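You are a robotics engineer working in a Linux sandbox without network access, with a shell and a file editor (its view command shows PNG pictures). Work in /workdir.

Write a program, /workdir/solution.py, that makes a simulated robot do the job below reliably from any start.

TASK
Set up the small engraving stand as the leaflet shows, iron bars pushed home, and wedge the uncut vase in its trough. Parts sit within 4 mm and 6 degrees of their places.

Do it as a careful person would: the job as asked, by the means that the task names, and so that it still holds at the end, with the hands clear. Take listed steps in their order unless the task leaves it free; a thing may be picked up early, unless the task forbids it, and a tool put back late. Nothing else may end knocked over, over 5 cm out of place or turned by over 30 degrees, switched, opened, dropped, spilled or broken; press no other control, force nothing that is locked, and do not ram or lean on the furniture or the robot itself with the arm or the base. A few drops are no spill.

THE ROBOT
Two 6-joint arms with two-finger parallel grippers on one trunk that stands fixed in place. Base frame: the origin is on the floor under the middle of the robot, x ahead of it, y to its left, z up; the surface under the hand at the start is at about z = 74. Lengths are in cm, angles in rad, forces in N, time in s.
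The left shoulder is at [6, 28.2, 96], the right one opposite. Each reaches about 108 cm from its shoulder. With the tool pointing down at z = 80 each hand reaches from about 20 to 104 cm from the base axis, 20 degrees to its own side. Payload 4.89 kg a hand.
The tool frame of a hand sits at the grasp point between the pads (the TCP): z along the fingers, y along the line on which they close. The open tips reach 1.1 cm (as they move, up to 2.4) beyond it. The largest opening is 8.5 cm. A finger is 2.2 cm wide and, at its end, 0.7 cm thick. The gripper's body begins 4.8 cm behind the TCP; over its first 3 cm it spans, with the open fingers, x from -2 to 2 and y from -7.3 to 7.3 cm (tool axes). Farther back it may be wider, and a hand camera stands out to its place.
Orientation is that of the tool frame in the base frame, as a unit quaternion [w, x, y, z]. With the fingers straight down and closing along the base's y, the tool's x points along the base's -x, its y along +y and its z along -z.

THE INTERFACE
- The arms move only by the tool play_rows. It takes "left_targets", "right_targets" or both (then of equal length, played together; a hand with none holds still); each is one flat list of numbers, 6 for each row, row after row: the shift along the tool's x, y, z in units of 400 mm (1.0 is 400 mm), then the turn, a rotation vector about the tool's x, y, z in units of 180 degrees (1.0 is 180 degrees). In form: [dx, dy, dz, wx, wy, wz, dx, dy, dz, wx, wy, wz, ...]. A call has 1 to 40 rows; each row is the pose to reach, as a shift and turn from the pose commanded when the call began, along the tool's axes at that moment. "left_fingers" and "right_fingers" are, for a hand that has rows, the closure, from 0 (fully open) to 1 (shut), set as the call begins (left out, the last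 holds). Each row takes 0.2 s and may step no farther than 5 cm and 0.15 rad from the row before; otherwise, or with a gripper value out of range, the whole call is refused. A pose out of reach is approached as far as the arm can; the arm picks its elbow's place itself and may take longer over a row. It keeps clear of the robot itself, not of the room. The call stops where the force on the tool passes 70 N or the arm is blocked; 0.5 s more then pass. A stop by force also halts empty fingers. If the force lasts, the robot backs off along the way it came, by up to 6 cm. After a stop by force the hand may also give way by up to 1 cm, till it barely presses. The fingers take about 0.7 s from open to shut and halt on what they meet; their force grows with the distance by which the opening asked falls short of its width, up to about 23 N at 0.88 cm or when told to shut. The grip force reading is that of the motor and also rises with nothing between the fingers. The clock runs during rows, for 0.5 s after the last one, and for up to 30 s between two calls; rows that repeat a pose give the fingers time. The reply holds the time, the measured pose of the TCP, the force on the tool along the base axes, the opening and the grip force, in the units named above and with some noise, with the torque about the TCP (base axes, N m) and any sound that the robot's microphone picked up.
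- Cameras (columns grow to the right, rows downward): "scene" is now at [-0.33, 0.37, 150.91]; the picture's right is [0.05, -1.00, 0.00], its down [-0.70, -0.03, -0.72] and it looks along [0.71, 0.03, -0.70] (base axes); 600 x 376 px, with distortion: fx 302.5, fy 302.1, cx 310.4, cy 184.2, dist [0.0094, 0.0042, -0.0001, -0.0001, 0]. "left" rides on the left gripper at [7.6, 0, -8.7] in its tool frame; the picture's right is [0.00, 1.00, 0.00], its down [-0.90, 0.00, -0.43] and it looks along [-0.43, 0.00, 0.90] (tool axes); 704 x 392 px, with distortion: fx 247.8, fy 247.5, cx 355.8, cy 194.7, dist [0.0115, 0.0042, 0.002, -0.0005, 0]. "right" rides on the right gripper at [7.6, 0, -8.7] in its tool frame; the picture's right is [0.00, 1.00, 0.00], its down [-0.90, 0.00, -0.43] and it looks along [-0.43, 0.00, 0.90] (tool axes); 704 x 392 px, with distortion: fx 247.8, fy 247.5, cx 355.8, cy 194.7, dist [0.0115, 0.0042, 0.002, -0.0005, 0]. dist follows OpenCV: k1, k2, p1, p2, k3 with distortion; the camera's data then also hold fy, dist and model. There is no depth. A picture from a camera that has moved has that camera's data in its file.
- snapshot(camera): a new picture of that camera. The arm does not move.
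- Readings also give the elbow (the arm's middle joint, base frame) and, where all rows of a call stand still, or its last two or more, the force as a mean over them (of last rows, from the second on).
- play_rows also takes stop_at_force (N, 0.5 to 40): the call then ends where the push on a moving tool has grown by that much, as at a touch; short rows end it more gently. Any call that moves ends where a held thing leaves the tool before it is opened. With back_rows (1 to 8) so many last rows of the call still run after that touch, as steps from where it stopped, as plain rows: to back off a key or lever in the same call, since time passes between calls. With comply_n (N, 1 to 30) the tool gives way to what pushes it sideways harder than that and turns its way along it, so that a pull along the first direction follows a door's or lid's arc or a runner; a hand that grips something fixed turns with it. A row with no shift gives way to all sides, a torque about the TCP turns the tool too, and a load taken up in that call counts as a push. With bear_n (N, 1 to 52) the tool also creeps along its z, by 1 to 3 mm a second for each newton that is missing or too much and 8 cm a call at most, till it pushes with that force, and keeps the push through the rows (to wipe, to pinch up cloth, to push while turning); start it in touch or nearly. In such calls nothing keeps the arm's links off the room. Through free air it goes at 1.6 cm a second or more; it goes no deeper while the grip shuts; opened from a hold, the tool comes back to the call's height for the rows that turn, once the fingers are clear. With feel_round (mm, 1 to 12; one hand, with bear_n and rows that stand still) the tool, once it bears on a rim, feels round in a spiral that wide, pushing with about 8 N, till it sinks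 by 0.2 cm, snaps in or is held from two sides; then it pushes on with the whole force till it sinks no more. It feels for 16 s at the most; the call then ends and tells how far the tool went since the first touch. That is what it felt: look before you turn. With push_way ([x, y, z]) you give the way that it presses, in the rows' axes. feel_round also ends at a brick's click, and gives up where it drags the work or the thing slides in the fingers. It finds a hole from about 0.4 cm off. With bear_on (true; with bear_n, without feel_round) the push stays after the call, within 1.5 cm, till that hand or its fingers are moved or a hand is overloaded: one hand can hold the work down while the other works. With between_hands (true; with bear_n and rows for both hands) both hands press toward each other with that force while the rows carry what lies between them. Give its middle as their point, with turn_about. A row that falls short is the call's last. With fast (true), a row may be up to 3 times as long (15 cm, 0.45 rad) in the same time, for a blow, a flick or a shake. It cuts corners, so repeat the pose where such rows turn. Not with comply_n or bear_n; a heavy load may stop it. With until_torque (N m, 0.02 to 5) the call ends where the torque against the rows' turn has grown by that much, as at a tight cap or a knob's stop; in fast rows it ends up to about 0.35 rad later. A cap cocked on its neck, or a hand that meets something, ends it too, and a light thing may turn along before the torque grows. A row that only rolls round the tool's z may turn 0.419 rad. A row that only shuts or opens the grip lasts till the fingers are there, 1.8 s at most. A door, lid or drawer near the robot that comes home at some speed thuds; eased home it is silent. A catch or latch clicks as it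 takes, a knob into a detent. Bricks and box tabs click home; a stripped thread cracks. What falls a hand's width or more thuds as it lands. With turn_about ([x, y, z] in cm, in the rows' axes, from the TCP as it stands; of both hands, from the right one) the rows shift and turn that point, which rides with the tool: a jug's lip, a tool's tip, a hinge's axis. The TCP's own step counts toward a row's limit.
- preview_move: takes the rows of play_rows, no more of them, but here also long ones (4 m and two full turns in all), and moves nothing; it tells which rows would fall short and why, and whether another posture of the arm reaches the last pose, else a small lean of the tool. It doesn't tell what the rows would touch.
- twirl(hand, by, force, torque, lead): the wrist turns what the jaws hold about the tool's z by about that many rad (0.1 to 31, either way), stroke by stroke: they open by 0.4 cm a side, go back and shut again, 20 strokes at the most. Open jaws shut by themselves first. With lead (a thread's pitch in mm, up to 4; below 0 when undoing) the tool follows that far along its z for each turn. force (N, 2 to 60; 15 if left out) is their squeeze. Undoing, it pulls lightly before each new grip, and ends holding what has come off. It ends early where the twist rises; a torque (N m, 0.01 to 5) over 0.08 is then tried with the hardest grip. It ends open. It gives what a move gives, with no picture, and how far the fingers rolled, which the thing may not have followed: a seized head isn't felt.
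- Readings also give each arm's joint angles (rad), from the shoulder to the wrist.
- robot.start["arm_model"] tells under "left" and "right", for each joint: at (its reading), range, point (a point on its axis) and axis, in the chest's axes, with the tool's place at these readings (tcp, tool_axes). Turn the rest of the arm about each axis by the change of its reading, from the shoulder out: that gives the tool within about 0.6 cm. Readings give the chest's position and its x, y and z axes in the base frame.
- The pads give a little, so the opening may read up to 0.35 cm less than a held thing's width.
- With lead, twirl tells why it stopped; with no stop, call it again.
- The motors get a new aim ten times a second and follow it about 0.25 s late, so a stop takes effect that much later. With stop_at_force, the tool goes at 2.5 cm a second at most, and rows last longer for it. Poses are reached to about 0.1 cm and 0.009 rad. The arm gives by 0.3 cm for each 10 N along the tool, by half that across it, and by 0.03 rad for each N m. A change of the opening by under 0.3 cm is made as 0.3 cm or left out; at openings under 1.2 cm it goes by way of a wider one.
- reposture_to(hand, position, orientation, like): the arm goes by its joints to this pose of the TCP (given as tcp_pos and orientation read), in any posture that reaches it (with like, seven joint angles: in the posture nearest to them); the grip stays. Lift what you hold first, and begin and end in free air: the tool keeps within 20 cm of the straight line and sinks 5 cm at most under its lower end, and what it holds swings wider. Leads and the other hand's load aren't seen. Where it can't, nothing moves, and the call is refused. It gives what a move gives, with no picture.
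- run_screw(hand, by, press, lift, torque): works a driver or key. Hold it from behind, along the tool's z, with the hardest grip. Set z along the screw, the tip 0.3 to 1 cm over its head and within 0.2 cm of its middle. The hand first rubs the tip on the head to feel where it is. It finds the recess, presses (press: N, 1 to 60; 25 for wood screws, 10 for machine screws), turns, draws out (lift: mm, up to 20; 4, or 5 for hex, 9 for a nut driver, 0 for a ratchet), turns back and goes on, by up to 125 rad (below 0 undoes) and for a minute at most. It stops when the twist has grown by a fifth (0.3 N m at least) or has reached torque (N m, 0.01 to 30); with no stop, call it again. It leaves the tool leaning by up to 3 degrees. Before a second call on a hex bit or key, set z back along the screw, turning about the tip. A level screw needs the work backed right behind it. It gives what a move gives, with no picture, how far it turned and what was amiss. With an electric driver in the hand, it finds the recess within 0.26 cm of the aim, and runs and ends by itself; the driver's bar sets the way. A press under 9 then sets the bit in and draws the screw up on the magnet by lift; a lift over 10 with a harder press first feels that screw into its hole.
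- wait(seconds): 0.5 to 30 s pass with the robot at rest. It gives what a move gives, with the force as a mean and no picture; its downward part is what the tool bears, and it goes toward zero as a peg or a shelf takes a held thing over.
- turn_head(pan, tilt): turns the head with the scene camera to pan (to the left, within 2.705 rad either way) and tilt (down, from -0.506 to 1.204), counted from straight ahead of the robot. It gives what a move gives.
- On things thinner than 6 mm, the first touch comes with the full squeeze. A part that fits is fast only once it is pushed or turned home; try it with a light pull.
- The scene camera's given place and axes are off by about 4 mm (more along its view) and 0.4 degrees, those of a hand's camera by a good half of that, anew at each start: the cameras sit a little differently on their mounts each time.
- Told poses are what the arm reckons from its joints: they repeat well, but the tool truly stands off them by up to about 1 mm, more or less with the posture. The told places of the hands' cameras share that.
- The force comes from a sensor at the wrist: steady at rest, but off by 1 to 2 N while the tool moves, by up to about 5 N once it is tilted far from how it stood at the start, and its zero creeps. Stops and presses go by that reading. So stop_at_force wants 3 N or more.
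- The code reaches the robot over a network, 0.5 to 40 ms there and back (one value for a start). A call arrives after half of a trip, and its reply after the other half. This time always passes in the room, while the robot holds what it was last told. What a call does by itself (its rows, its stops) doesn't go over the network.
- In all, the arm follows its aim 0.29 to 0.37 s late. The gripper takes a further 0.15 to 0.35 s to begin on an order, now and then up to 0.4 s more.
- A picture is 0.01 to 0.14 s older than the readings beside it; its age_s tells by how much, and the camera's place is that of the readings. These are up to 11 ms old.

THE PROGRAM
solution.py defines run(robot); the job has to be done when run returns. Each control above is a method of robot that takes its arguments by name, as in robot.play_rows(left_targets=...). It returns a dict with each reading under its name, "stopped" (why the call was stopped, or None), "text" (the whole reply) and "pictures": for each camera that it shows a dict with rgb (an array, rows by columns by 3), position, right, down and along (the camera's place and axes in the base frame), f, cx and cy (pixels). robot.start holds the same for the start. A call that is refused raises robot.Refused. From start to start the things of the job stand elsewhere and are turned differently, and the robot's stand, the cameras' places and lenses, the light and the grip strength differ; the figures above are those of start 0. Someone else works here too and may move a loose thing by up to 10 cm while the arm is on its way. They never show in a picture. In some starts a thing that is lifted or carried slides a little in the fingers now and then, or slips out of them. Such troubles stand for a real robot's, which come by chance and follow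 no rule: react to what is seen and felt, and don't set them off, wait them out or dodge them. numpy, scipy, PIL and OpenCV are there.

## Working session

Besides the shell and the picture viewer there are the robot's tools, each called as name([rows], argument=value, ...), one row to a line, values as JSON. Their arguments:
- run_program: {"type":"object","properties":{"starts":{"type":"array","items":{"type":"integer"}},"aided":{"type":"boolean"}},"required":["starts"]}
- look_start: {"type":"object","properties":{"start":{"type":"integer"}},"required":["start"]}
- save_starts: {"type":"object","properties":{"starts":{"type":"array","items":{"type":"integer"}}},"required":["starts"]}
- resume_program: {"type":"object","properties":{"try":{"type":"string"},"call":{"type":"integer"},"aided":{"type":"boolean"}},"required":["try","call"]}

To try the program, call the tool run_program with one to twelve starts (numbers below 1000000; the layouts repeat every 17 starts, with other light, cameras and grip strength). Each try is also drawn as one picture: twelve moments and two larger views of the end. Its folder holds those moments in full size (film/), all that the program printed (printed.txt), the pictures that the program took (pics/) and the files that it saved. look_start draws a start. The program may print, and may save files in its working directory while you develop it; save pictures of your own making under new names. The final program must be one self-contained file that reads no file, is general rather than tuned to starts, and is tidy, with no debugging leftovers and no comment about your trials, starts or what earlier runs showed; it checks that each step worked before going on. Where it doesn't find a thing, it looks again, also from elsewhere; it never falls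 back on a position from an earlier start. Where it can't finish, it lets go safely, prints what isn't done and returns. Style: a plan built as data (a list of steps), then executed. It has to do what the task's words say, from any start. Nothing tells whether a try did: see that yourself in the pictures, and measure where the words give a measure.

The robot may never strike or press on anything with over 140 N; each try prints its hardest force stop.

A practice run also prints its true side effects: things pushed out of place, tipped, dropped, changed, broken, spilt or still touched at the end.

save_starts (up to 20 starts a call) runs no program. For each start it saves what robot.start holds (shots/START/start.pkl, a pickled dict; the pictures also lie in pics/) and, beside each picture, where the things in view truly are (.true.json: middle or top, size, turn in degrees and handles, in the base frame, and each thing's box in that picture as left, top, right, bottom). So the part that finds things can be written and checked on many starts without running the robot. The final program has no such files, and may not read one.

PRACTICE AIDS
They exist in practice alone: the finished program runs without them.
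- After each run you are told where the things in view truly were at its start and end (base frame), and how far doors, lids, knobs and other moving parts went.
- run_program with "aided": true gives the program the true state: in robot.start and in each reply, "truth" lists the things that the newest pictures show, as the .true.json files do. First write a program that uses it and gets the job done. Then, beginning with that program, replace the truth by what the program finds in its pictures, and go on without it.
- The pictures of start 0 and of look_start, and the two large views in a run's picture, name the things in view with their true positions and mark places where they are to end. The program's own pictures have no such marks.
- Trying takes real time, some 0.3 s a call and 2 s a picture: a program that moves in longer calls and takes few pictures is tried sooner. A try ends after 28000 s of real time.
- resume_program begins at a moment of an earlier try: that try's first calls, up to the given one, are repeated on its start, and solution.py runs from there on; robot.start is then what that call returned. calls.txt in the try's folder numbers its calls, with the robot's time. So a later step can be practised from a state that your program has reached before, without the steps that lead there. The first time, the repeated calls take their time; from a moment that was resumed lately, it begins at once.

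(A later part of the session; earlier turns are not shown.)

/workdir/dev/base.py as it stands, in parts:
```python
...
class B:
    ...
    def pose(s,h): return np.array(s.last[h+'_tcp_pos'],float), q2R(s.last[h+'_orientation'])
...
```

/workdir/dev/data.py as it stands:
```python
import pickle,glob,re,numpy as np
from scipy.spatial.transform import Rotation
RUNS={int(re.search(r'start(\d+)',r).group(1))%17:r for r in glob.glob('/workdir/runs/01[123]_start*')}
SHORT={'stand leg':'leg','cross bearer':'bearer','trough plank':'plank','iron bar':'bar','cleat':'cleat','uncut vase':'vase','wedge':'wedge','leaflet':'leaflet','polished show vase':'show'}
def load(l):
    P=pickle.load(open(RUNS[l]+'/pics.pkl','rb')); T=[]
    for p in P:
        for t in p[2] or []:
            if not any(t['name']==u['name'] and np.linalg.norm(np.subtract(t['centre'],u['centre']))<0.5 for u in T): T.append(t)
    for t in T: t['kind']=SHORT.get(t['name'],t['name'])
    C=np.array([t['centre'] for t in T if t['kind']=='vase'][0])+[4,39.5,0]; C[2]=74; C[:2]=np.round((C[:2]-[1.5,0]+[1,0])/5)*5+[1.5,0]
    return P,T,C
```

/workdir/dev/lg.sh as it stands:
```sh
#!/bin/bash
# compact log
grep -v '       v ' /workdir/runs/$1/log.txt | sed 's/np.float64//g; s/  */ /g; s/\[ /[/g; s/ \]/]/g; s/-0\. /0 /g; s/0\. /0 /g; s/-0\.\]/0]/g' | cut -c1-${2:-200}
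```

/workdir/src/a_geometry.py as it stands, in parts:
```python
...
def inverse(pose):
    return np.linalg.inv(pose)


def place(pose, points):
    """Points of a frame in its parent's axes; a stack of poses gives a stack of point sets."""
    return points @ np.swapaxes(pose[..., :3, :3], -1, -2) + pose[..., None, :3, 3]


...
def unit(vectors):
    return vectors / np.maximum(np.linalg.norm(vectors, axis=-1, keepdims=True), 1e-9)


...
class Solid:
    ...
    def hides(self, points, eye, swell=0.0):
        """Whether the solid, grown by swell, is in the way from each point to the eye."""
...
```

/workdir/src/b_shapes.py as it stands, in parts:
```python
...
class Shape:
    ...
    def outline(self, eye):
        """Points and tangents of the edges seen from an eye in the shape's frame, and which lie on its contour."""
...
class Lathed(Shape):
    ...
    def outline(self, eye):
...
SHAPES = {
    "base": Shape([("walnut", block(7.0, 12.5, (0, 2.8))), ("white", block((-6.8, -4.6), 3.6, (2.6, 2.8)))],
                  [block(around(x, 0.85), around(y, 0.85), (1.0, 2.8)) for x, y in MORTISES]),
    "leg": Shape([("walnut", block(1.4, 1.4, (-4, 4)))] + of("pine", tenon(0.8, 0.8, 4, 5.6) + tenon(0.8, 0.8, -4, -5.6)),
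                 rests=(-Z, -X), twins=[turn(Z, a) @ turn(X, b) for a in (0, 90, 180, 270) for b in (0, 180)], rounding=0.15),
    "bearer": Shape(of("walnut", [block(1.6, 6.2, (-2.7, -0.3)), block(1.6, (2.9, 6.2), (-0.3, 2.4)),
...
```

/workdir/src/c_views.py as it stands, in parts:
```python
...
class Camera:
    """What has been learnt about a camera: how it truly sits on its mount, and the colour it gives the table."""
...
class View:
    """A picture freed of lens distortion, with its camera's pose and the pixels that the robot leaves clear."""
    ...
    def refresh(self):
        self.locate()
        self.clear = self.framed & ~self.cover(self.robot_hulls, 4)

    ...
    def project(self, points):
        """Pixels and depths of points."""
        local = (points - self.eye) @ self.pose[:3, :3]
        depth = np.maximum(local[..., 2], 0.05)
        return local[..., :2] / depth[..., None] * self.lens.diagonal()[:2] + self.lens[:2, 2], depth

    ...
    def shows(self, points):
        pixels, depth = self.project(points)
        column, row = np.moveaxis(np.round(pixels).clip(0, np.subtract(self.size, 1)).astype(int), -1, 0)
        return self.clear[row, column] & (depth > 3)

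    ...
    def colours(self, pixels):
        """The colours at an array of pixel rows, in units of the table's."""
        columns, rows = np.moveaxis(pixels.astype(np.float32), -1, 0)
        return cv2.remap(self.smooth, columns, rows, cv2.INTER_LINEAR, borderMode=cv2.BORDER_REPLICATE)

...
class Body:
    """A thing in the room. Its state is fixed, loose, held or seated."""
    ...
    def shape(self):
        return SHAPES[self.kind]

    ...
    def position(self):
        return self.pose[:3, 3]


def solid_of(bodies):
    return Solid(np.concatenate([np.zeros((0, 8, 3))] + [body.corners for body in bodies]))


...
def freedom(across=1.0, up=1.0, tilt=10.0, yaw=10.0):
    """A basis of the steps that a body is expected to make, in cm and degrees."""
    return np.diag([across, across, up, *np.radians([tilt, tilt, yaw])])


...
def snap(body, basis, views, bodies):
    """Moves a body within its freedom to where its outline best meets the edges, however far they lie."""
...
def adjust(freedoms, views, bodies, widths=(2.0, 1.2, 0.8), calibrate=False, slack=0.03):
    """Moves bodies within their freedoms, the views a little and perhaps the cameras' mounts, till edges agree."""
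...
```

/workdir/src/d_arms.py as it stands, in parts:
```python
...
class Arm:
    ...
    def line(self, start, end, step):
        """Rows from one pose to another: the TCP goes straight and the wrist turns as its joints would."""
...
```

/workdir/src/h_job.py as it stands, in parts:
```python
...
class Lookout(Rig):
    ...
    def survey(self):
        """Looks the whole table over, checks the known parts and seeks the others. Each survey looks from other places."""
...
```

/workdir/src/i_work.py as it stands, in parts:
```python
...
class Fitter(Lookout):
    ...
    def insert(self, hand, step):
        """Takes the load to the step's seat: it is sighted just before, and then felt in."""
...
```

View /workdir/runs/014_start6/film.png

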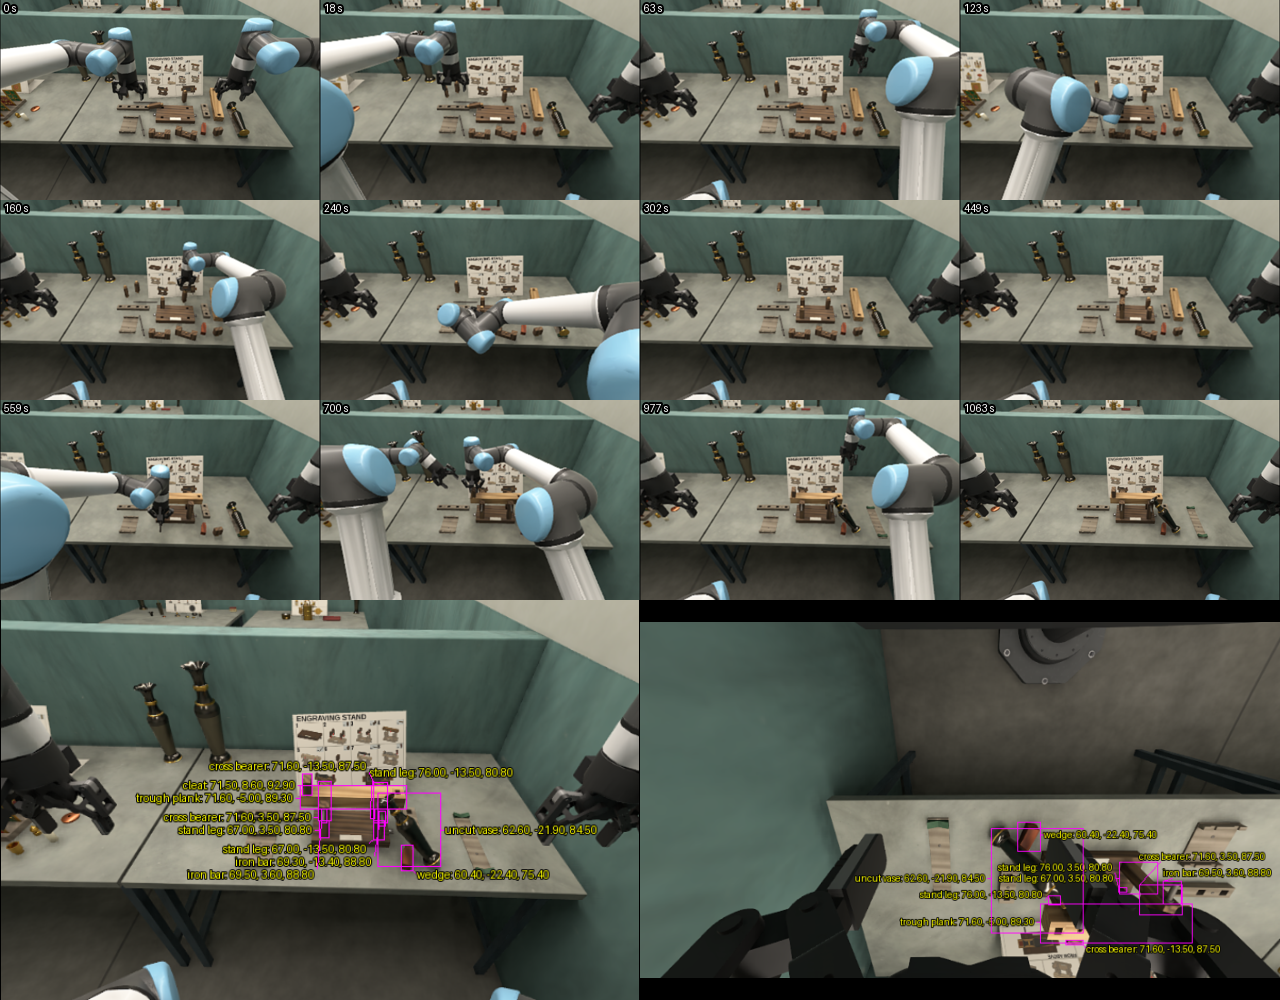

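```bash
cd /workdir && bash dev/lg.sh 014_start15 190 | grep -v "shown" | tail -n 45; cat runs/014_start15/printed.txt | tail -30
```

```text
[39 311|53] insert left bearer (0, 0) left 0.09 [0.1 0.2 -0.4]
[41 316|53] in place left bearer [0.02 -0.04 0.05] [0 -0.1 -0.1]
[41 325|56] right bearer right cost 2.7 from [53.7 -12.4 76.7] tilt 0 -> 0 w 3.2 open 5.2 at [0 0 -2.3]
[42 333|56] hover bearer moved 0.09
[42 341|56] gripped gap 3.20 of 3.20 [0.02 0.04 0.03] [-1.1 0 2.3] False
[42 351|56] watch True [-4.44 24.92 11.49]
[44 351|56] sight 1 [-0.15 -0.02 0.08] [-0.1 -0.1 -0.1] ['err[-0.09 -0.02 -0.02]', 'err[0.01 0.02 -0.02]']
[44 357|56] insert right bearer (0, 0) left 0.11 [0 -0.7 1.3]
[46 361|57] in place right bearer [0.02 0.01 0.06] [-0.7 0.1 0.2]
[46 370|59] plank right cost 2.2 from [58.8 -24.5 76.1] tilt 0 -> 0 w 5.6 open 7.6 at [0 0 -0.3]
[47 377|59] hover plank moved 0.15
[47 385|59] gripped gap 5.62 of 5.60 [-0.02 0.02 0.01] [-0.3 -0.9 1.1] False
[47 395|59] watch True [-27.2 -0.01 12.59]
[49 395|59] sight 1 [-0.08 0 0.03] [0.1 -0.5 0.] ['err[0 0.1 -0.01]', 'err[-0.03 0.09 0]']
[49 403|59] insert plank (0, 0) left 0.12 [-0.1 0.5 -2.4]
[51 406|60] in place plank [0 0.06 0.12] [0 -0.8 0.3]
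[51 416|61] left bar left cost 4.7 from [52.7 36.7 76.2] tilt 1 -> 0 w 1.0 open 3.0 at [0 -0.5 -2.3]
[52 422|62] hover bar moved 0.18
[52 430|62] gripped gap 0.94 of 1.00 [0 0.02 0.06] [-0.3 -1.1 1.3] False
[52 439|62] watch True [-2.83 -15.89 13.49]
[54 439|62] sight 1 [-0.2 0.08 -0.25] [-0.1 -1.3 0.] ['err[-0.01 0.09 -0.02]']
[69 521|63] in place plank [0.01 0 0.06] [0 -0.4 0.3]
[69 521|68] survey 15 base [61.44 5.03 73.98] [('vase', 'err[-0.07 -0.02 -0.07]'), ('wedge', 'err[-0.07 0.01 0.]'), ('cleat', 'err[-0.03 0.06 0.]'), ('bar', 'err[-0.12 0.1 0.16]'), ('bar', '
[69 521|70] left bar left cost 4.7 from [52.8 31.5 76.2] tilt 0 -> 0 w 1.0 open 3.0 at [0 -0.5 -2.3]
[70 532|70] hover bar moved 0.02
[70 541|70] gripped gap 0.97 of 1.00 [0.03 0.01 -0.02] [0.2 -0.8 0.1] False
[70 550|70] watch True [2.76 -15.96 13.64]
[72 550|70] sight 1 [-0.07 0.06 0.19] [0.1 -7.6 -0.4] ['err[0.07 0.16 -0.11]']
[74 552|71] sight 1 [0.13 0 -0.22] [0 -0.3 0.] ['err[0.08 0.16 -0.21]']
[74 552|71] sight 2.5 [-0.03 -0.01 0.29] [0.2 -9.1 -0.2] ['err[0.09 0.17 -0.2]']
[76 553|71] sight 1 [0 0.07 0.19] [0.4 -8. 0.5] ['err[0.09 0.14 -0.21]']
[76 559|71] insert left bar (0, 0) left 7.32 [-2.3 2.9 2.1]
[78 562|71] sight 1 [-0.11 -0.01 -0.45] [0.1 -2. -0.2] ['err[0.03 0.13 0]']
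[78 562|71] sight 2.5 [0.18 -0.01 -0.8] [0.1 -5.3 -0.2] ['err[0.05 0.14 0]']
[78 562|71] sight 5 [-0.03 0.06 0.31] [0.5 -12.4 0.5] ['err[0.05 0.14 0]']
[80 563|72] sight 1 [0.33 0 0.43] [0 -5.7 0.4] ['err[0.03 0.12 -0.01]']
[82 565|72] sight 1 [0.25 -0.07 -0.55] [0 -1.3 0] ['err[0.02 0.12 -0.01]']
[82 571|72] insert left bar (0, 0) left 7.46 [-4.9 2.1 2.5]
[84 573|72] sight 1 [-0.1 -0.02 -0.08] [-0.1 -1. -0.1] ['err[-0.04 0.04 0]']
[84 577|72] insert left bar (0.25, 0) left 9.76 [0.4 2.3 -2.7]
[86 578|72] sight 1 [-0.01 -0.03 -0.33] [0.2 2.5 -0.3] ['err[-0.04 0.03 0]']
[86 578|72] sight 2.5 [0.04 0.01 1.25] [0.3 -7.9 0.] ['err[-0.02 0.04 0]']
[88 580|73] sight 1 [0.05 0.01 0.18] [0.1 -6.9 0.6] ['err[-0.08 0.01 -0.01]']
[90 581|73] sight 1 [-0.16 -0.03 0.26] [0.1 -6.9 0.6] ['err[0.02 0.19 -0.1]']
[90 581|73] sight 2.5 [0.11 0 0.53] [0 -8.9 0.6] ['err[0.04 0.19 -0.1]']
    ~~~~~~~~~~^^^^^^
  File "solution.py", line 1725, in fit
    cameras, pose = self.insert(move.hand, step)
                    ~~~~~~~~~~~^^^^^^^^^^^^^^^^^
  File "solution.py", line 1670, in insert
    self.glide(hand, moved(goal(), lead[0] + probe @ sideways) @ hand.grip, 0.5, stop_at_force=10)
    ~~~~~~~~~~^^^^^^^^^^^^^^^^^^^^^^^^^^^^^^^^^^^^^^^^^^^^^^^^^^^^^^^^^^^^^^^^^^^^^^^^^^^^^^^^^^^^
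  File "solution.py", line 1271, in glide
    self.arrive(hand, hand.line(hand.pose, pose, step), **options)
    ~~~~~~~~~~~^^^^^^^^^^^^^^^^^^^^^^^^^^^^^^^^^^^^^^^^^^^^^^^^^^^
  File "solution.py", line 1268, in arrive
    raise Trouble(f"the {hand.name} hand did not get where it was sent")
<run_path>.Trouble: the left hand did not get where it was sent

During handling of the above exception, another exception occurred:

Traceback (most recent call last):
  File "solution.py", line 1791, in run
    fitter.recover(trouble)
    ~~~~~~~~~~~~~~^^^^^^^^^
  File "solution.py", line 1757, in recover
    self.set_aside(hand)
    ~~~~~~~~~~~~~~^^^^^^
  File "solution.py", line 1768, in set_aside
    raise Trouble(f"there is no place to lay the {part.kind}")
<run_path>.Trouble: there is no place to lay the bar
```

View /workdir/runs/014_start15/film.png

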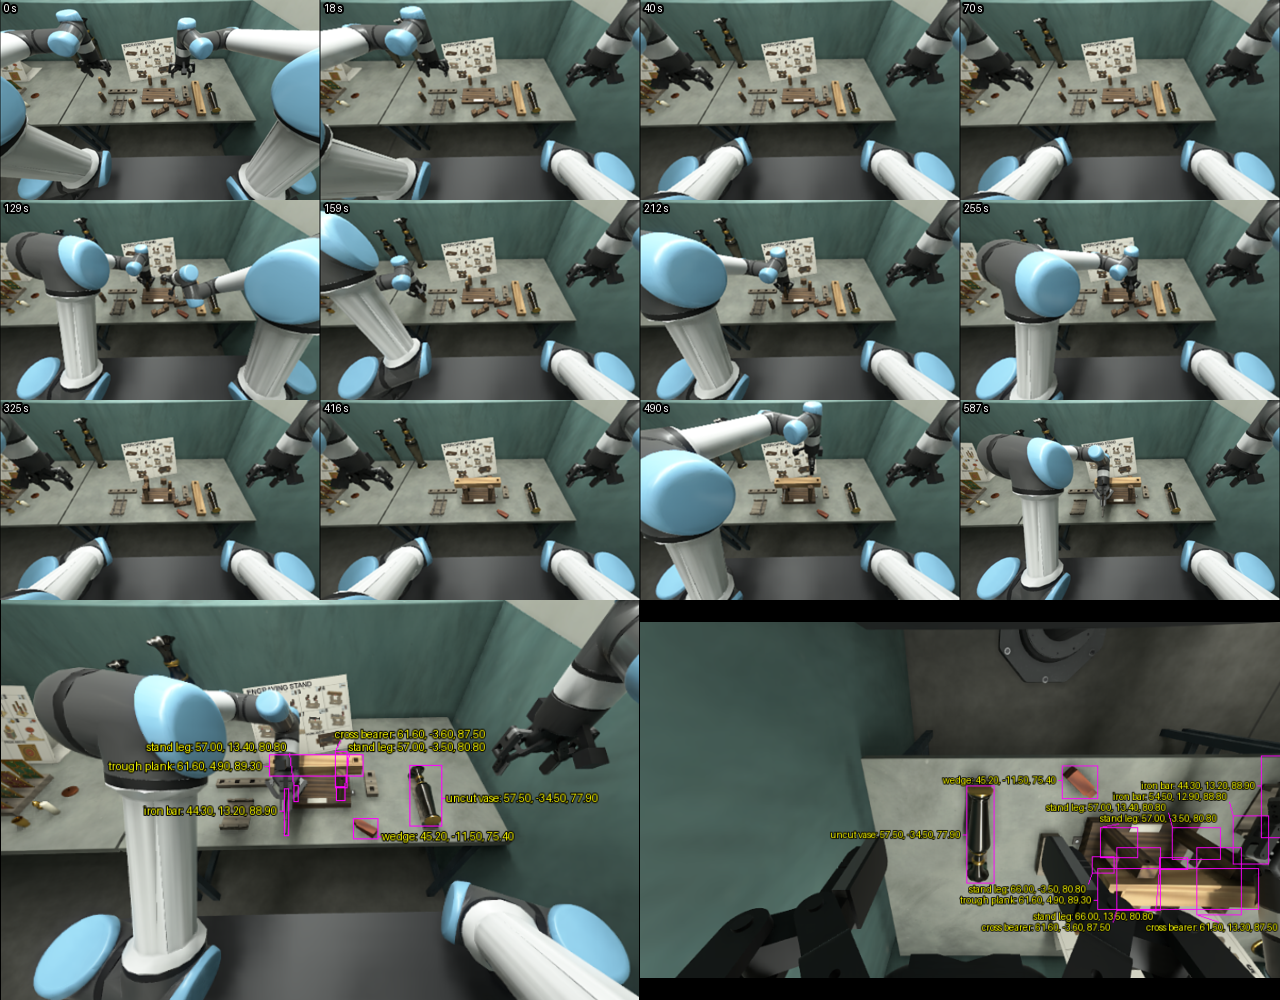

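```bash
cd /workdir && head -5 runs/014_start15/printed.txt; bash dev/lg.sh 014_start15 400 | grep -A3 "^\[69 521|68"; ls runs/014_start15/pics | tail -50
```

```text
Trouble: the bar slipped out of the fingers
Trouble: the left hand did not get where it was sent
Traceback (most recent call last):
  File "solution.py", line 1787, in run
    fitter.fit(step)
[69 521|68] survey 15 base [61.44 5.03 73.98] [('vase', 'err[-0.07 -0.02 -0.07]'), ('wedge', 'err[-0.07 0.01 0.]'), ('cleat', 'err[-0.03 0.06 0.]'), ('bar', 'err[-0.12 0.1 0.16]'), ('bar', 'err[41.24 5.76 9.98]')]
[69 521|70] left bar left cost 4.7 from [52.8 31.5 76.2] tilt 0 -> 0 w 1.0 open 3.0 at [0 -0.5 -2.3]
[70 532|70] hover bar moved 0.02
[70 532|70] shown bar 0.80 0.42 err[-0.12 0.1 0.16]
236_right.json
236_right.png
238_right.json
238_right.png
240_right.json
240_right.png
243_right.json
243_right.png
246_left.json
246_left.png
254_left.json
254_left.png
255_right.json
255_right.png
257_left.json
257_left.png
258_right.json
258_right.png
260_left.json
260_left.png
261_right.json
261_right.png
265_left.json
265_left.png
266_right.json
266_right.png
268_left.json
268_left.png
269_right.json
269_right.png
271_left.json
271_left.png
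272_right.json
272_right.png
276_left.json
276_left.png
277_right.json
277_right.png
282_left.json
282_left.png
283_right.json
283_right.png
285_left.json
285_left.png
286_right.json
286_right.png
288_left.json
288_left.png
289_right.json
289_right.png
```

```bash
cd /workdir && cat dev/mont.py; sed -n 185,215p runs/014_start15/calls.txt; ls runs/014_start15/pics | grep png | sed -n 52,72p
```

```text
import sys,pickle,numpy as np,cv2
def mont(run,idx,out,crop=(172,20,532,270),scale=1.65,cols=3,gamma=0.75):
    P=pickle.load(open(f'{run}/pics.pkl','rb'))
    ims=[]
    for i in idx:
        im=P[i][1]['rgb'][crop[1]:crop[3],crop[0]:crop[2],::-1]
        im=cv2.resize(im,None,fx=scale,fy=scale,interpolation=cv2.INTER_CUBIC)
        im=(255*(im/255.)**gamma).astype(np.uint8)[::-1,::-1].copy()
        cv2.putText(im,str(i),(5,25),0,0.8,(0,255,255),2)
        ims.append(im)
    while len(ims)%cols: ims.append(ims[0]*0)
    cv2.imwrite(out,np.vstack([np.hstack(ims[i:i+cols]) for i in range(0,len(ims),cols)]))
185 474.3 s play_rows
186 474.3 s snapshot
187 478.2 s play_rows
188 478.2 s snapshot
189 481.4 s play_rows
190 481.4 s snapshot
191 490.1 s play_rows
192 490.2 s snapshot
193 493.5 s play_rows
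194 493.5 s snapshot
195 496.2 s play_rows
196 496.3 s snapshot
197 500.8 s play_rows
198 503.5 s play_rows
199 503.5 s snapshot
200 506.2 s play_rows
201 506.2 s snapshot
202 509.0 s play_rows
203 509.0 s snapshot
204 511.9 s play_rows
205 511.9 s snapshot
206 516.5 s play_rows
207 516.5 s snapshot
208 521.0 s play_rows
209 532.5 s play_rows
210 532.5 s snapshot
211 533.9 s play_rows
212 537.6 s play_rows
213 538.7 s play_rows
214 540.7 s play_rows
215 545.8 s play_rows
184_left.png
189_right.png
190_left.png
195_left.png
203_left.png
204_right.png
212_left.png
214_left.png
216_left.png
218_left.png
220_left.png
222_left.png
224_left.png
227_left.png
229_left.png
231_left.png
234_right.png
236_right.png
238_right.png
240_right.png
243_right.png
```

```bash
cd /workdir && sed -n 165,186p runs/014_start15/calls.txt; cat > dev/dump.py <<'EOF'
# load dumps written by hooks.py
import sys,pickle;sys.path.insert(0,'/workdir/dev')
from lib import *
def load_dump(path):
    D=pickle.load(open(path,'rb')); cams={}; V=[]
    for d in D['views']:
        c=cams.setdefault(d['name'],Camera(d['name'])); c.mount,c.white=d['mount'],d['white']
        v=View.__new__(View); v.camera,v.robot_hulls,v.slip,v.told,v.lens=c,[h.astype(float) for h in d['hulls']],np.eye(4),d['told'],d['lens']
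        v.rgb=cv2.imdecode(d['png'],1); v.size=v.rgb.shape[1::-1]
        v.framed=np.unpackbits(d['framed'])[:v.size[0]*v.size[1]].reshape(v.size[::-1])>0; v.refresh(); V.append(v)
    B=[Body(*b) for b in D['bodies']]
    return D,V,B
def crop(v,bodies,centre,half=12,K=4,gamma=.7,W=600,H=420):
    u,d=v.project(np.array(centre,float)[None]); r=half*v.lens[0,0]/d[0]; K=W/(2*r)
    M=np.array([[K,0,W/2-K*u[0,0]],[0,K,H/2-K*u[0,1]]])
    im=cv2.warpAffine((255*(v.rgb[:,:,::-1]/255.)**gamma).astype(np.uint8),M,(W,H),flags=cv2.INTER_CUBIC)
    for b in bodies:
        p,t,a,c=b.shape.outline(place(inverse(b.pose),v.eye[None])[0]); p=place(b.pose,p)
        p=p[v.shows(p)]
        others=solid_of([o for o in ALL if o is not b]); p=p[~others.hides(p+.5*unit(v.eye-p),v.eye)] if len(p) else p
        for x in (v.project(p)[0]@M[:,:2].T+M[:,2]).clip(-9,9999): cv2.circle(im,np.round(x).astype(int).tolist(),1,(0,255,255) if b.state!='held' else (255,0,255),-1)
    return im
ALL=[]
def sheet(ims,cols,out):
    ims=list(ims)
    while len(ims)%cols: ims.append(ims[0]*0)
    cv2.imwrite(out,np.vstack([np.hstack(ims[i:i+cols]) for i in range(0,len(ims),cols)]))
EOF
cat > /tmp/a.py <<'EOF'
import sys;sys.path.insert(0,'/workdir/dev')
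import dump;from dump import *
ims=[]
D,V,B=load_dump('runs/014_start15/d054_sight.pkl'); C=B[0].position; dump.ALL[:]=B
for v in V: ims.append(crop(v,[b for b in B if b.kind=='bar'],C+(-10,8.5,14.8)))
print([ (t['name'],t['centre'],t.get('yaw')) for t in D['truth'] if 'bar' in t['name']])
D,V,B=load_dump('runs/014_start15/d069_survey.pkl');dump.ALL[:]=B
print([(b.kind,b.position-C,b.state) for b in B])
k=sorted(V,key=lambda v:np.linalg.norm(v.eye-(C+(-10,8.5,14.8))))
for v in [v for v in k if v.shows((C+(-12,8.5,14.8))[None])[0]][:4]: ims.append(crop(v,[b for b in B if b.kind=='bar'],C+(-10,8.5,14.8)))
sheet(ims,2,'/tmp/a.png')
EOF
OMP_NUM_THREADS=1 python /tmp/a.py
```

```text
165 426.4 s play_rows
166 427.5 s play_rows
167 429.6 s play_rows
168 434.7 s play_rows
169 438.6 s play_rows
170 438.7 s snapshot
171 438.8 s snapshot
172 440.1 s play_rows
173 448.8 s play_rows
174 451.0 s play_rows
175 456.4 s play_rows
176 460.3 s play_rows
177 463.1 s play_rows
178 463.1 s snapshot
179 465.8 s play_rows
180 465.9 s snapshot
181 468.6 s play_rows
182 468.6 s snapshot
183 471.5 s play_rows
184 471.6 s snapshot
185 474.3 s play_rows
186 474.3 s snapshot
[('iron bar', [44.9, 13.5, 88.6], -90.0), ('iron bar', [52.9, 31.4, 76.0], -90.0)]
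[('base', array([ 0.01, -0.  ,  0.  ]), 'fixed'), ('leg rack', array([ 0.  , -0.  , -0.01]), 'fixed'), ('small rack', array([ 0.  , -0.  , -0.01]), 'fixed'), ('tray', array([ 0.  , -0.  , -0.01]), 'fixed'), ('cradle', array([ 0.  , -0.  , -0.01]), 'fixed'), ('bolts', array([ 0.  , -0.  , -0.01]), 'fixed'), ('floor', array([ 0.  , -0.  , -0.01]), 'fixed'), ('leaflet', array([31.6 ,  6.66,  0.02]), 'fixed'), ('plank', array([ 0.01, -0.01, 15.3 ]), 'seated'), ('vase', array([ -4.  , -39.55,   3.85]), 'loose'), ('wedge', array([-16.31, -16.52,   1.42]), 'loose'), ('bearer', array([ 0.05,  8.46, 13.51]), 'seated'), ('bearer', array([ 0.04, -8.44, 13.52]), 'seated'), ('leg', array([4.5 , 8.54, 6.81]), 'seated'), ('leg', array([-4.42, -8.51,  6.8 ]), 'seated'), ('leg', array([ 4.48, -8.56,  6.8 ]), 'seated'), ('leg', array([-4.47,  8.53,  6.81]), 'seated'), ('cleat', array([12.94, -3.87,  3.32]), 'loose'), ('bar', array([-8.65, 26.46,  2.18]), 'loose'), ('bar', array([34.21, 14.12, 24.8 ]), 'loose')]
```

View /tmp/a.png

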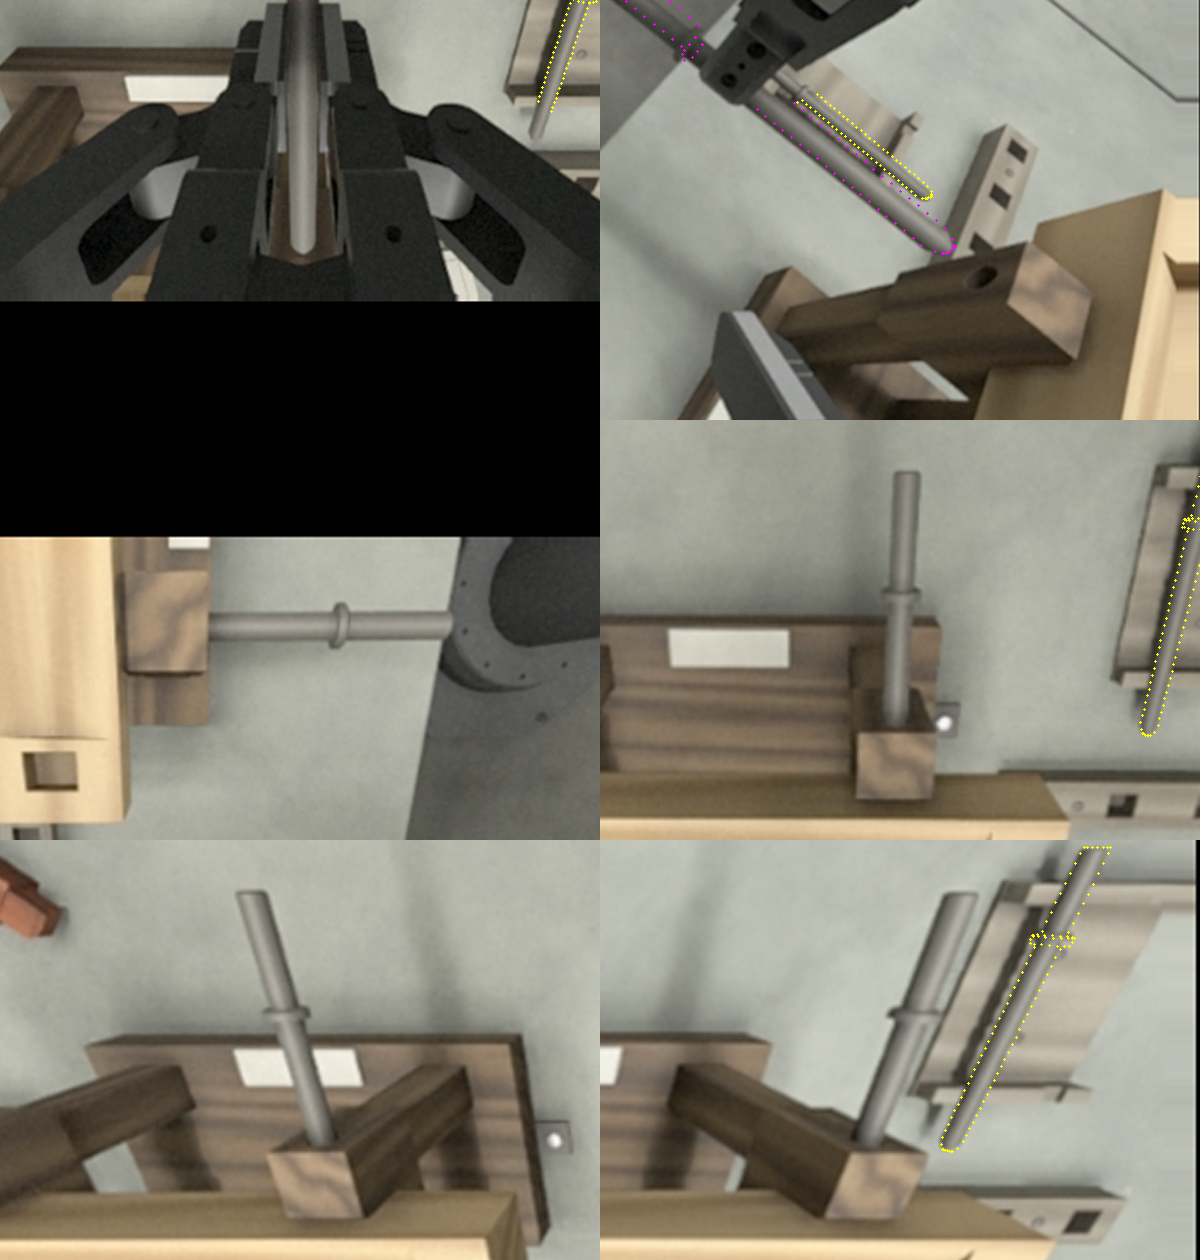

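```bash
cd /workdir
bash dev/lg.sh 014_start1 170 | tail -42; ls runs/014_start1/*.pkl | tail -8
```

```text
[62 542|61] hover cleat moved 0.06
[62 542|61] shown cleat 0.80 0.43 err[-0.01 -0.02 -0.01]
[62 550|61] gripped gap 2.39 of 2.40 [0.08 -0.02 0.01] [0.2 -0.3 1.8] False
[62 562|62] watch True [14.65 12.37 9.47]
[64 562|62] sight 1 [0.01 -0.08 0.1] [-0.2 0.5 -0.2] ['err[-0.13 0 -0.01]']
[64 562|62] shown cleat 0.82 0.45 err[-0.07 -0.05 0.1]
[64 568|62] insert cleat (0, 0) left 0.13 [0.8 0.1 2.6]
[66 572|62] in place cleat [-0.03 0.05 0.04] [-0.3 0.3 0]
[66 572|62] shown cleat 0.88 0.52 err[-0.08 -0.1 0.01]
[66 584|62] vase right cost 2.9 from [57.5 -49.5 77.9] tilt 1 -> 0 w 5.6 open 7.6 at [0 -1. 1.]
[67 588|63] hover vase moved 0.07
[67 588|63] shown vase 0.73 0.32 err[-0.01 0 0.02]
[67 596|63] gripped gap 5.80 of 5.60 [-0.02 0.02 0.07] [0.1 0.3 1.6] False
[67 607|63] watch True [-23.18 0.4 10.78]
[69 607|63] sight 1 [0.05 -0.21 -0.18] [-5.6 0 -0.3] ['err[-0.07 0.01 -0.01]']
[69 607|63] shown vase 0.69 0.31 err[-0.03 -0.24 0.06]
[71 608|63] sight 1 [-0.01 -0.05 -0.06] [-1.8 0.3 0.1] ['err[-0.08 0.01 -0.01]']
[71 608|63] shown vase 0.69 0.32 err[-0.02 -0.25 0.02]
[71 618|63] insert vase (0, 0) left 0.33 [-0.2 -2.9 2.3]
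[73 623|63] in place vase [0.06 0.28 0.34] [-0.2 -0.6 -0.4]
[73 623|64] shown vase 0.70 0.32 err[-0.02 0.04 0.02]
[73 632|64] wedge left cost 7.2 from [51.9 -32.3 75.4] tilt 40 -> 50 w 2.8 open 4.8 at [-0.4 0 1.9]
[74 639|64] hover wedge moved 0.14
[74 639|64] shown wedge 0.83 0.69 err[0 0.01 0.02]
[74 647|64] gripped gap 2.79 of 2.80 [-0.06 -0.04 -0.02] [0.4 0.6 1.1] False
[74 661|64] watch True [17.82 -6.81 9.48]
[76 661|64] sight 1 [-0.03 -0.07 0] [-0.4 -0.6 0.2] ['err[-0.06 -0.04 -0.03]']
[76 661|64] shown wedge 0.86 0.46 err[-0.02 0 -0.05]
[76 668|64] insert wedge (0, 0) left 0.19 [1.3 1.6 1.5]
[78 672|65] in place wedge [-0.12 -0.13 0.1] [-1. 0.3 0]
[78 672|65] shown wedge 0.87 0.55 err[-0.07 -0.04 0.05]
[93 748|66] in place wedge [-0.04 -0.11 0.16] [0.1 -0.1 -0.1]
[93 748|67] shown wedge 0.86 0.57 err[0 -0.01 0.1]
[93 748|67] in place vase [-0.01 0.21 0.43] [0.9 0.1 0.1]
[93 748|67] shown vase 0.66 0.29 err[-0.07 0.01 0.1]
[93 748|67] in place cleat [0 0.16 0.04] [-1.4 -0.2 0.1]
[93 748|68] shown cleat 0.83 0.47 err[-0.07 -0.04 0.03]
[93 748|68] in place right bar [0.26 0.01 0.04] [-0.1 0.4 0.]
[93 748|68] shown bar 0.67 0.41 err[0 -0.05 0.05]
[93 748|69] in place left bar [0.25 0.03 0.06] [0.1 0 0.2]
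[93 748|69] shown bar 0.71 0.41 err[-0.05 -0.01 0.06]
[93 748|69] survey 15 base [61.5 -9.98 73.98] []
runs/014_start1/d067_hover.pkl
runs/014_start1/d069_sight.pkl
runs/014_start1/d071_sight.pkl
runs/014_start1/d073_seated.pkl
runs/014_start1/d074_hover.pkl
runs/014_start1/d076_sight.pkl
runs/014_start1/d078_seated.pkl
runs/014_start1/d093_survey.pkl
```

```bash
cd /workdir && cat > /tmp/a.py <<'EOF'
import sys;sys.path.insert(0,'/workdir/dev')
import dump;from dump import *
ims=[]
D,V,B=load_dump('runs/014_start1/d071_sight.pkl'); C=B[0].position; dump.ALL[:]=B
vase=[b for b in B if b.kind=='vase'][0]
print([t for t in D['truth'] if 'vase' in t['name']], vase.position)
snap(vase,freedom(.3,.3,2,2),V,B); adjust({vase:freedom(.5,.5,3,3)},V,B); print(vase.position,vase.pose[:3,2])
for v in V: ims.append(crop(v,[vase],vase.position,16,W=1200,H=480))
D,V,B=load_dump('runs/014_start1/d073_seated.pkl'); dump.ALL[:]=B
vase=[b for b in B if b.kind=='vase'][0]
print([t for t in D['truth'] if 'vase' in t['name']], vase.position)
snap(vase,freedom(.3,.3,2,2),V,B); adjust({vase:freedom(.5,.5,3,3)},V,B); print(vase.position,vase.pose[:3,2])
ims.append(crop(V[1],[vase],vase.position,16,W=1200,H=480))
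sheet(ims,1,'/tmp/a.png')
EOF
OMP_NUM_THREADS=1 python /tmp/a.py
```

```text
[{'name': 'uncut vase', 'centre': [61.6, -10.3, 100.7], 'size': [5.9, 5.9, 24.1], 'yaw': 180.0, 'tilt': 88, 'foot_top_z': [97.4, 103.9]}] [ 61.59 -10.5  100.78]
[ 61.56 -10.54 100.74] [-0.   -1.    0.03]
[{'name': 'uncut vase', 'centre': [61.6, -9.6, 93.9], 'size': [5.9, 5.9, 24.1], 'yaw': 180.0, 'tilt': 91, 'foot_top_z': [90.7, 97.2]}] [61.52 -9.84 93.59]
[61.59 -9.59 93.93] [-0.01 -1.    0.  ]
```

View /tmp/a.png

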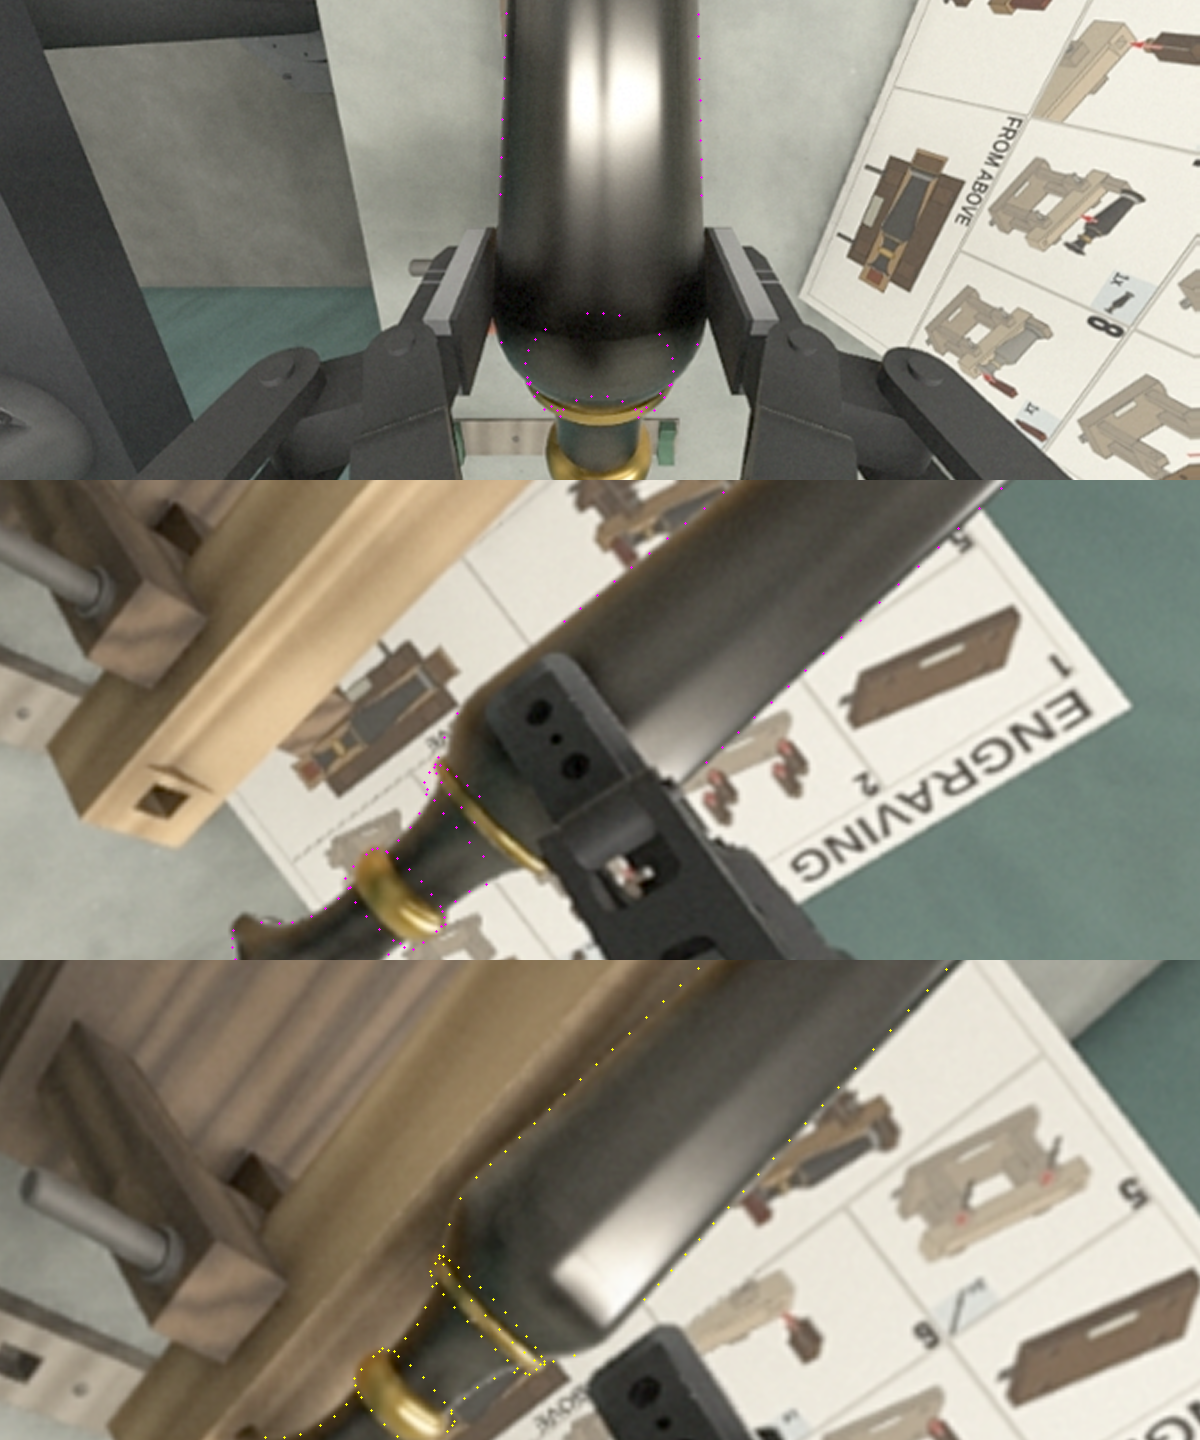

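```bash
cd /workdir && cat > /tmp/a.py <<'EOF'
import sys;sys.path.insert(0,'/workdir/dev')
import dump;from dump import *
acc=[];
zs=np.arange(-13.5,13.5,0.02); rs=np.arange(-4,4,0.02)
for run in ('014_start1','014_start6','014_start15'):
  for f in sorted(glob.glob(f'runs/{run}/*survey.pkl'))[:2]+sorted(glob.glob(f'runs/{run}/*hover.pkl')):
    D,V,B=load_dump(f); C=B[0].position
    vs=[b for b in B if b.kind=='vase' and b.state=='loose']
    if not vs or abs(vs[0].position[2]-77.9)>.3: continue
    vase=vs[0]
    for v in V:
        e=place(inverse(vase.pose),v.eye[None])[0]; d=np.hypot(*e[:2])
        if d>45: continue
        u=unit(e*(1,1,0)); w=np.cross(Z,u)
        R,Zz=np.meshgrid(rs,zs,indexing='ij')
        # tangent points of a cylinder of radius |R|
        c=np.abs(R)/d; P=Zz[...,None]*Z+np.abs(R)[...,None]*(c[...,None]*u+np.sign(R)[...,None]*np.sqrt(1-c*c)[...,None]*w)
        P=place(vase.pose,P.reshape(-1,3)); ok=v.shows(P).reshape(R.shape)&(np.abs(Zz-e[2])<0.22*d)
        if ok.sum()<5000: continue
        col=v.colours(v.project(P)[0].reshape(*R.shape,2)); acc.append((col,ok,d)); print(f,round(d),e[2].round(),vase.position-C)
num=sum(c*o[...,None]/d**2 for c,o,d in acc); den=sum(o[...,None]/d**2 for c,o,d in acc)
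im=(200*(num/np.maximum(den,1e-9)).clip(0,1.5)**.6).clip(0,255).astype(np.uint8)[:,:,::-1].copy()
im2=im.copy()
for m,z0,r0,z1,r1 in SHAPES['vase'].spans:
    for s in(1,-1): cv2.line(im2,(int((z0+13.5)*50),int((s*r0+4)*50)),(int((z1+13.5)*50),int((s*r1+4)*50)),(0,0,255),1)
for z in range(-13,14): cv2.line(im,(int((z+13.5)*50),0),(int((z+13.5)*50),25 if z%5 else 50),(255,0,0),1)
cv2.imwrite('/tmp/a.png',np.vstack([im,im2]))
EOF
OMP_NUM_THREADS=1 python /tmp/a.py
```

```text
runs/014_start1/d016_survey.pkl 41 -15.0 [ -4.03 -39.51   3.94]
runs/014_start1/d016_survey.pkl 36 7.0 [ -4.03 -39.51   3.94]
runs/014_start1/d016_survey.pkl 36 -15.0 [ -4.03 -39.51   3.94]
runs/014_start1/d016_survey.pkl 37 17.0 [ -4.03 -39.51   3.94]
runs/014_start1/d047_hover.pkl 19 0.0 [ -4.01 -39.52   3.93]
runs/014_start1/d067_hover.pkl 17 -6.0 [ -4.   -39.52   3.94]
runs/014_start6/d016_survey.pkl 36 -15.0 [ -3.97 -39.56   3.95]
runs/014_start6/d016_survey.pkl 36 7.0 [ -3.97 -39.56   3.95]
runs/014_start6/d016_survey.pkl 41 -15.0 [ -3.97 -39.56   3.95]
runs/014_start6/d016_survey.pkl 37 17.0 [ -3.97 -39.56   3.95]
runs/014_start6/d047_survey.pkl 36 -12.0 [ -3.94 -39.57   3.89]
runs/014_start6/d047_survey.pkl 37 10.0 [ -3.94 -39.57   3.89]
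runs/014_start6/d047_survey.pkl 43 -12.0 [ -3.94 -39.57   3.89]
runs/014_start6/d063_hover.pkl 18 8.0 [ -3.92 -39.57   3.9 ]
runs/014_start6/d078_hover.pkl 29 -13.0 [ -3.93 -39.57   3.91]
runs/014_start6/d083_hover.pkl 17 -6.0 [ -3.89 -39.58   3.91]
runs/014_start15/d016_survey.pkl 37 -13.0 [ -4.01 -39.55   3.85]
runs/014_start15/d016_survey.pkl 37 9.0 [ -4.01 -39.55   3.85]
runs/014_start15/d016_survey.pkl 41 -13.0 [ -4.01 -39.55   3.85]
runs/014_start15/d016_survey.pkl 37 19.0 [ -4.01 -39.55   3.85]
runs/014_start15/d069_survey.pkl 37 -13.0 [ -4.01 -39.55   3.85]
runs/014_start15/d069_survey.pkl 38 9.0 [ -4.01 -39.55   3.85]
runs/014_start15/d069_survey.pkl 43 -13.0 [ -4.01 -39.55   3.85]
runs/014_start15/d047_hover.pkl 19 -6.0 [ -4.01 -39.55   3.84]
```

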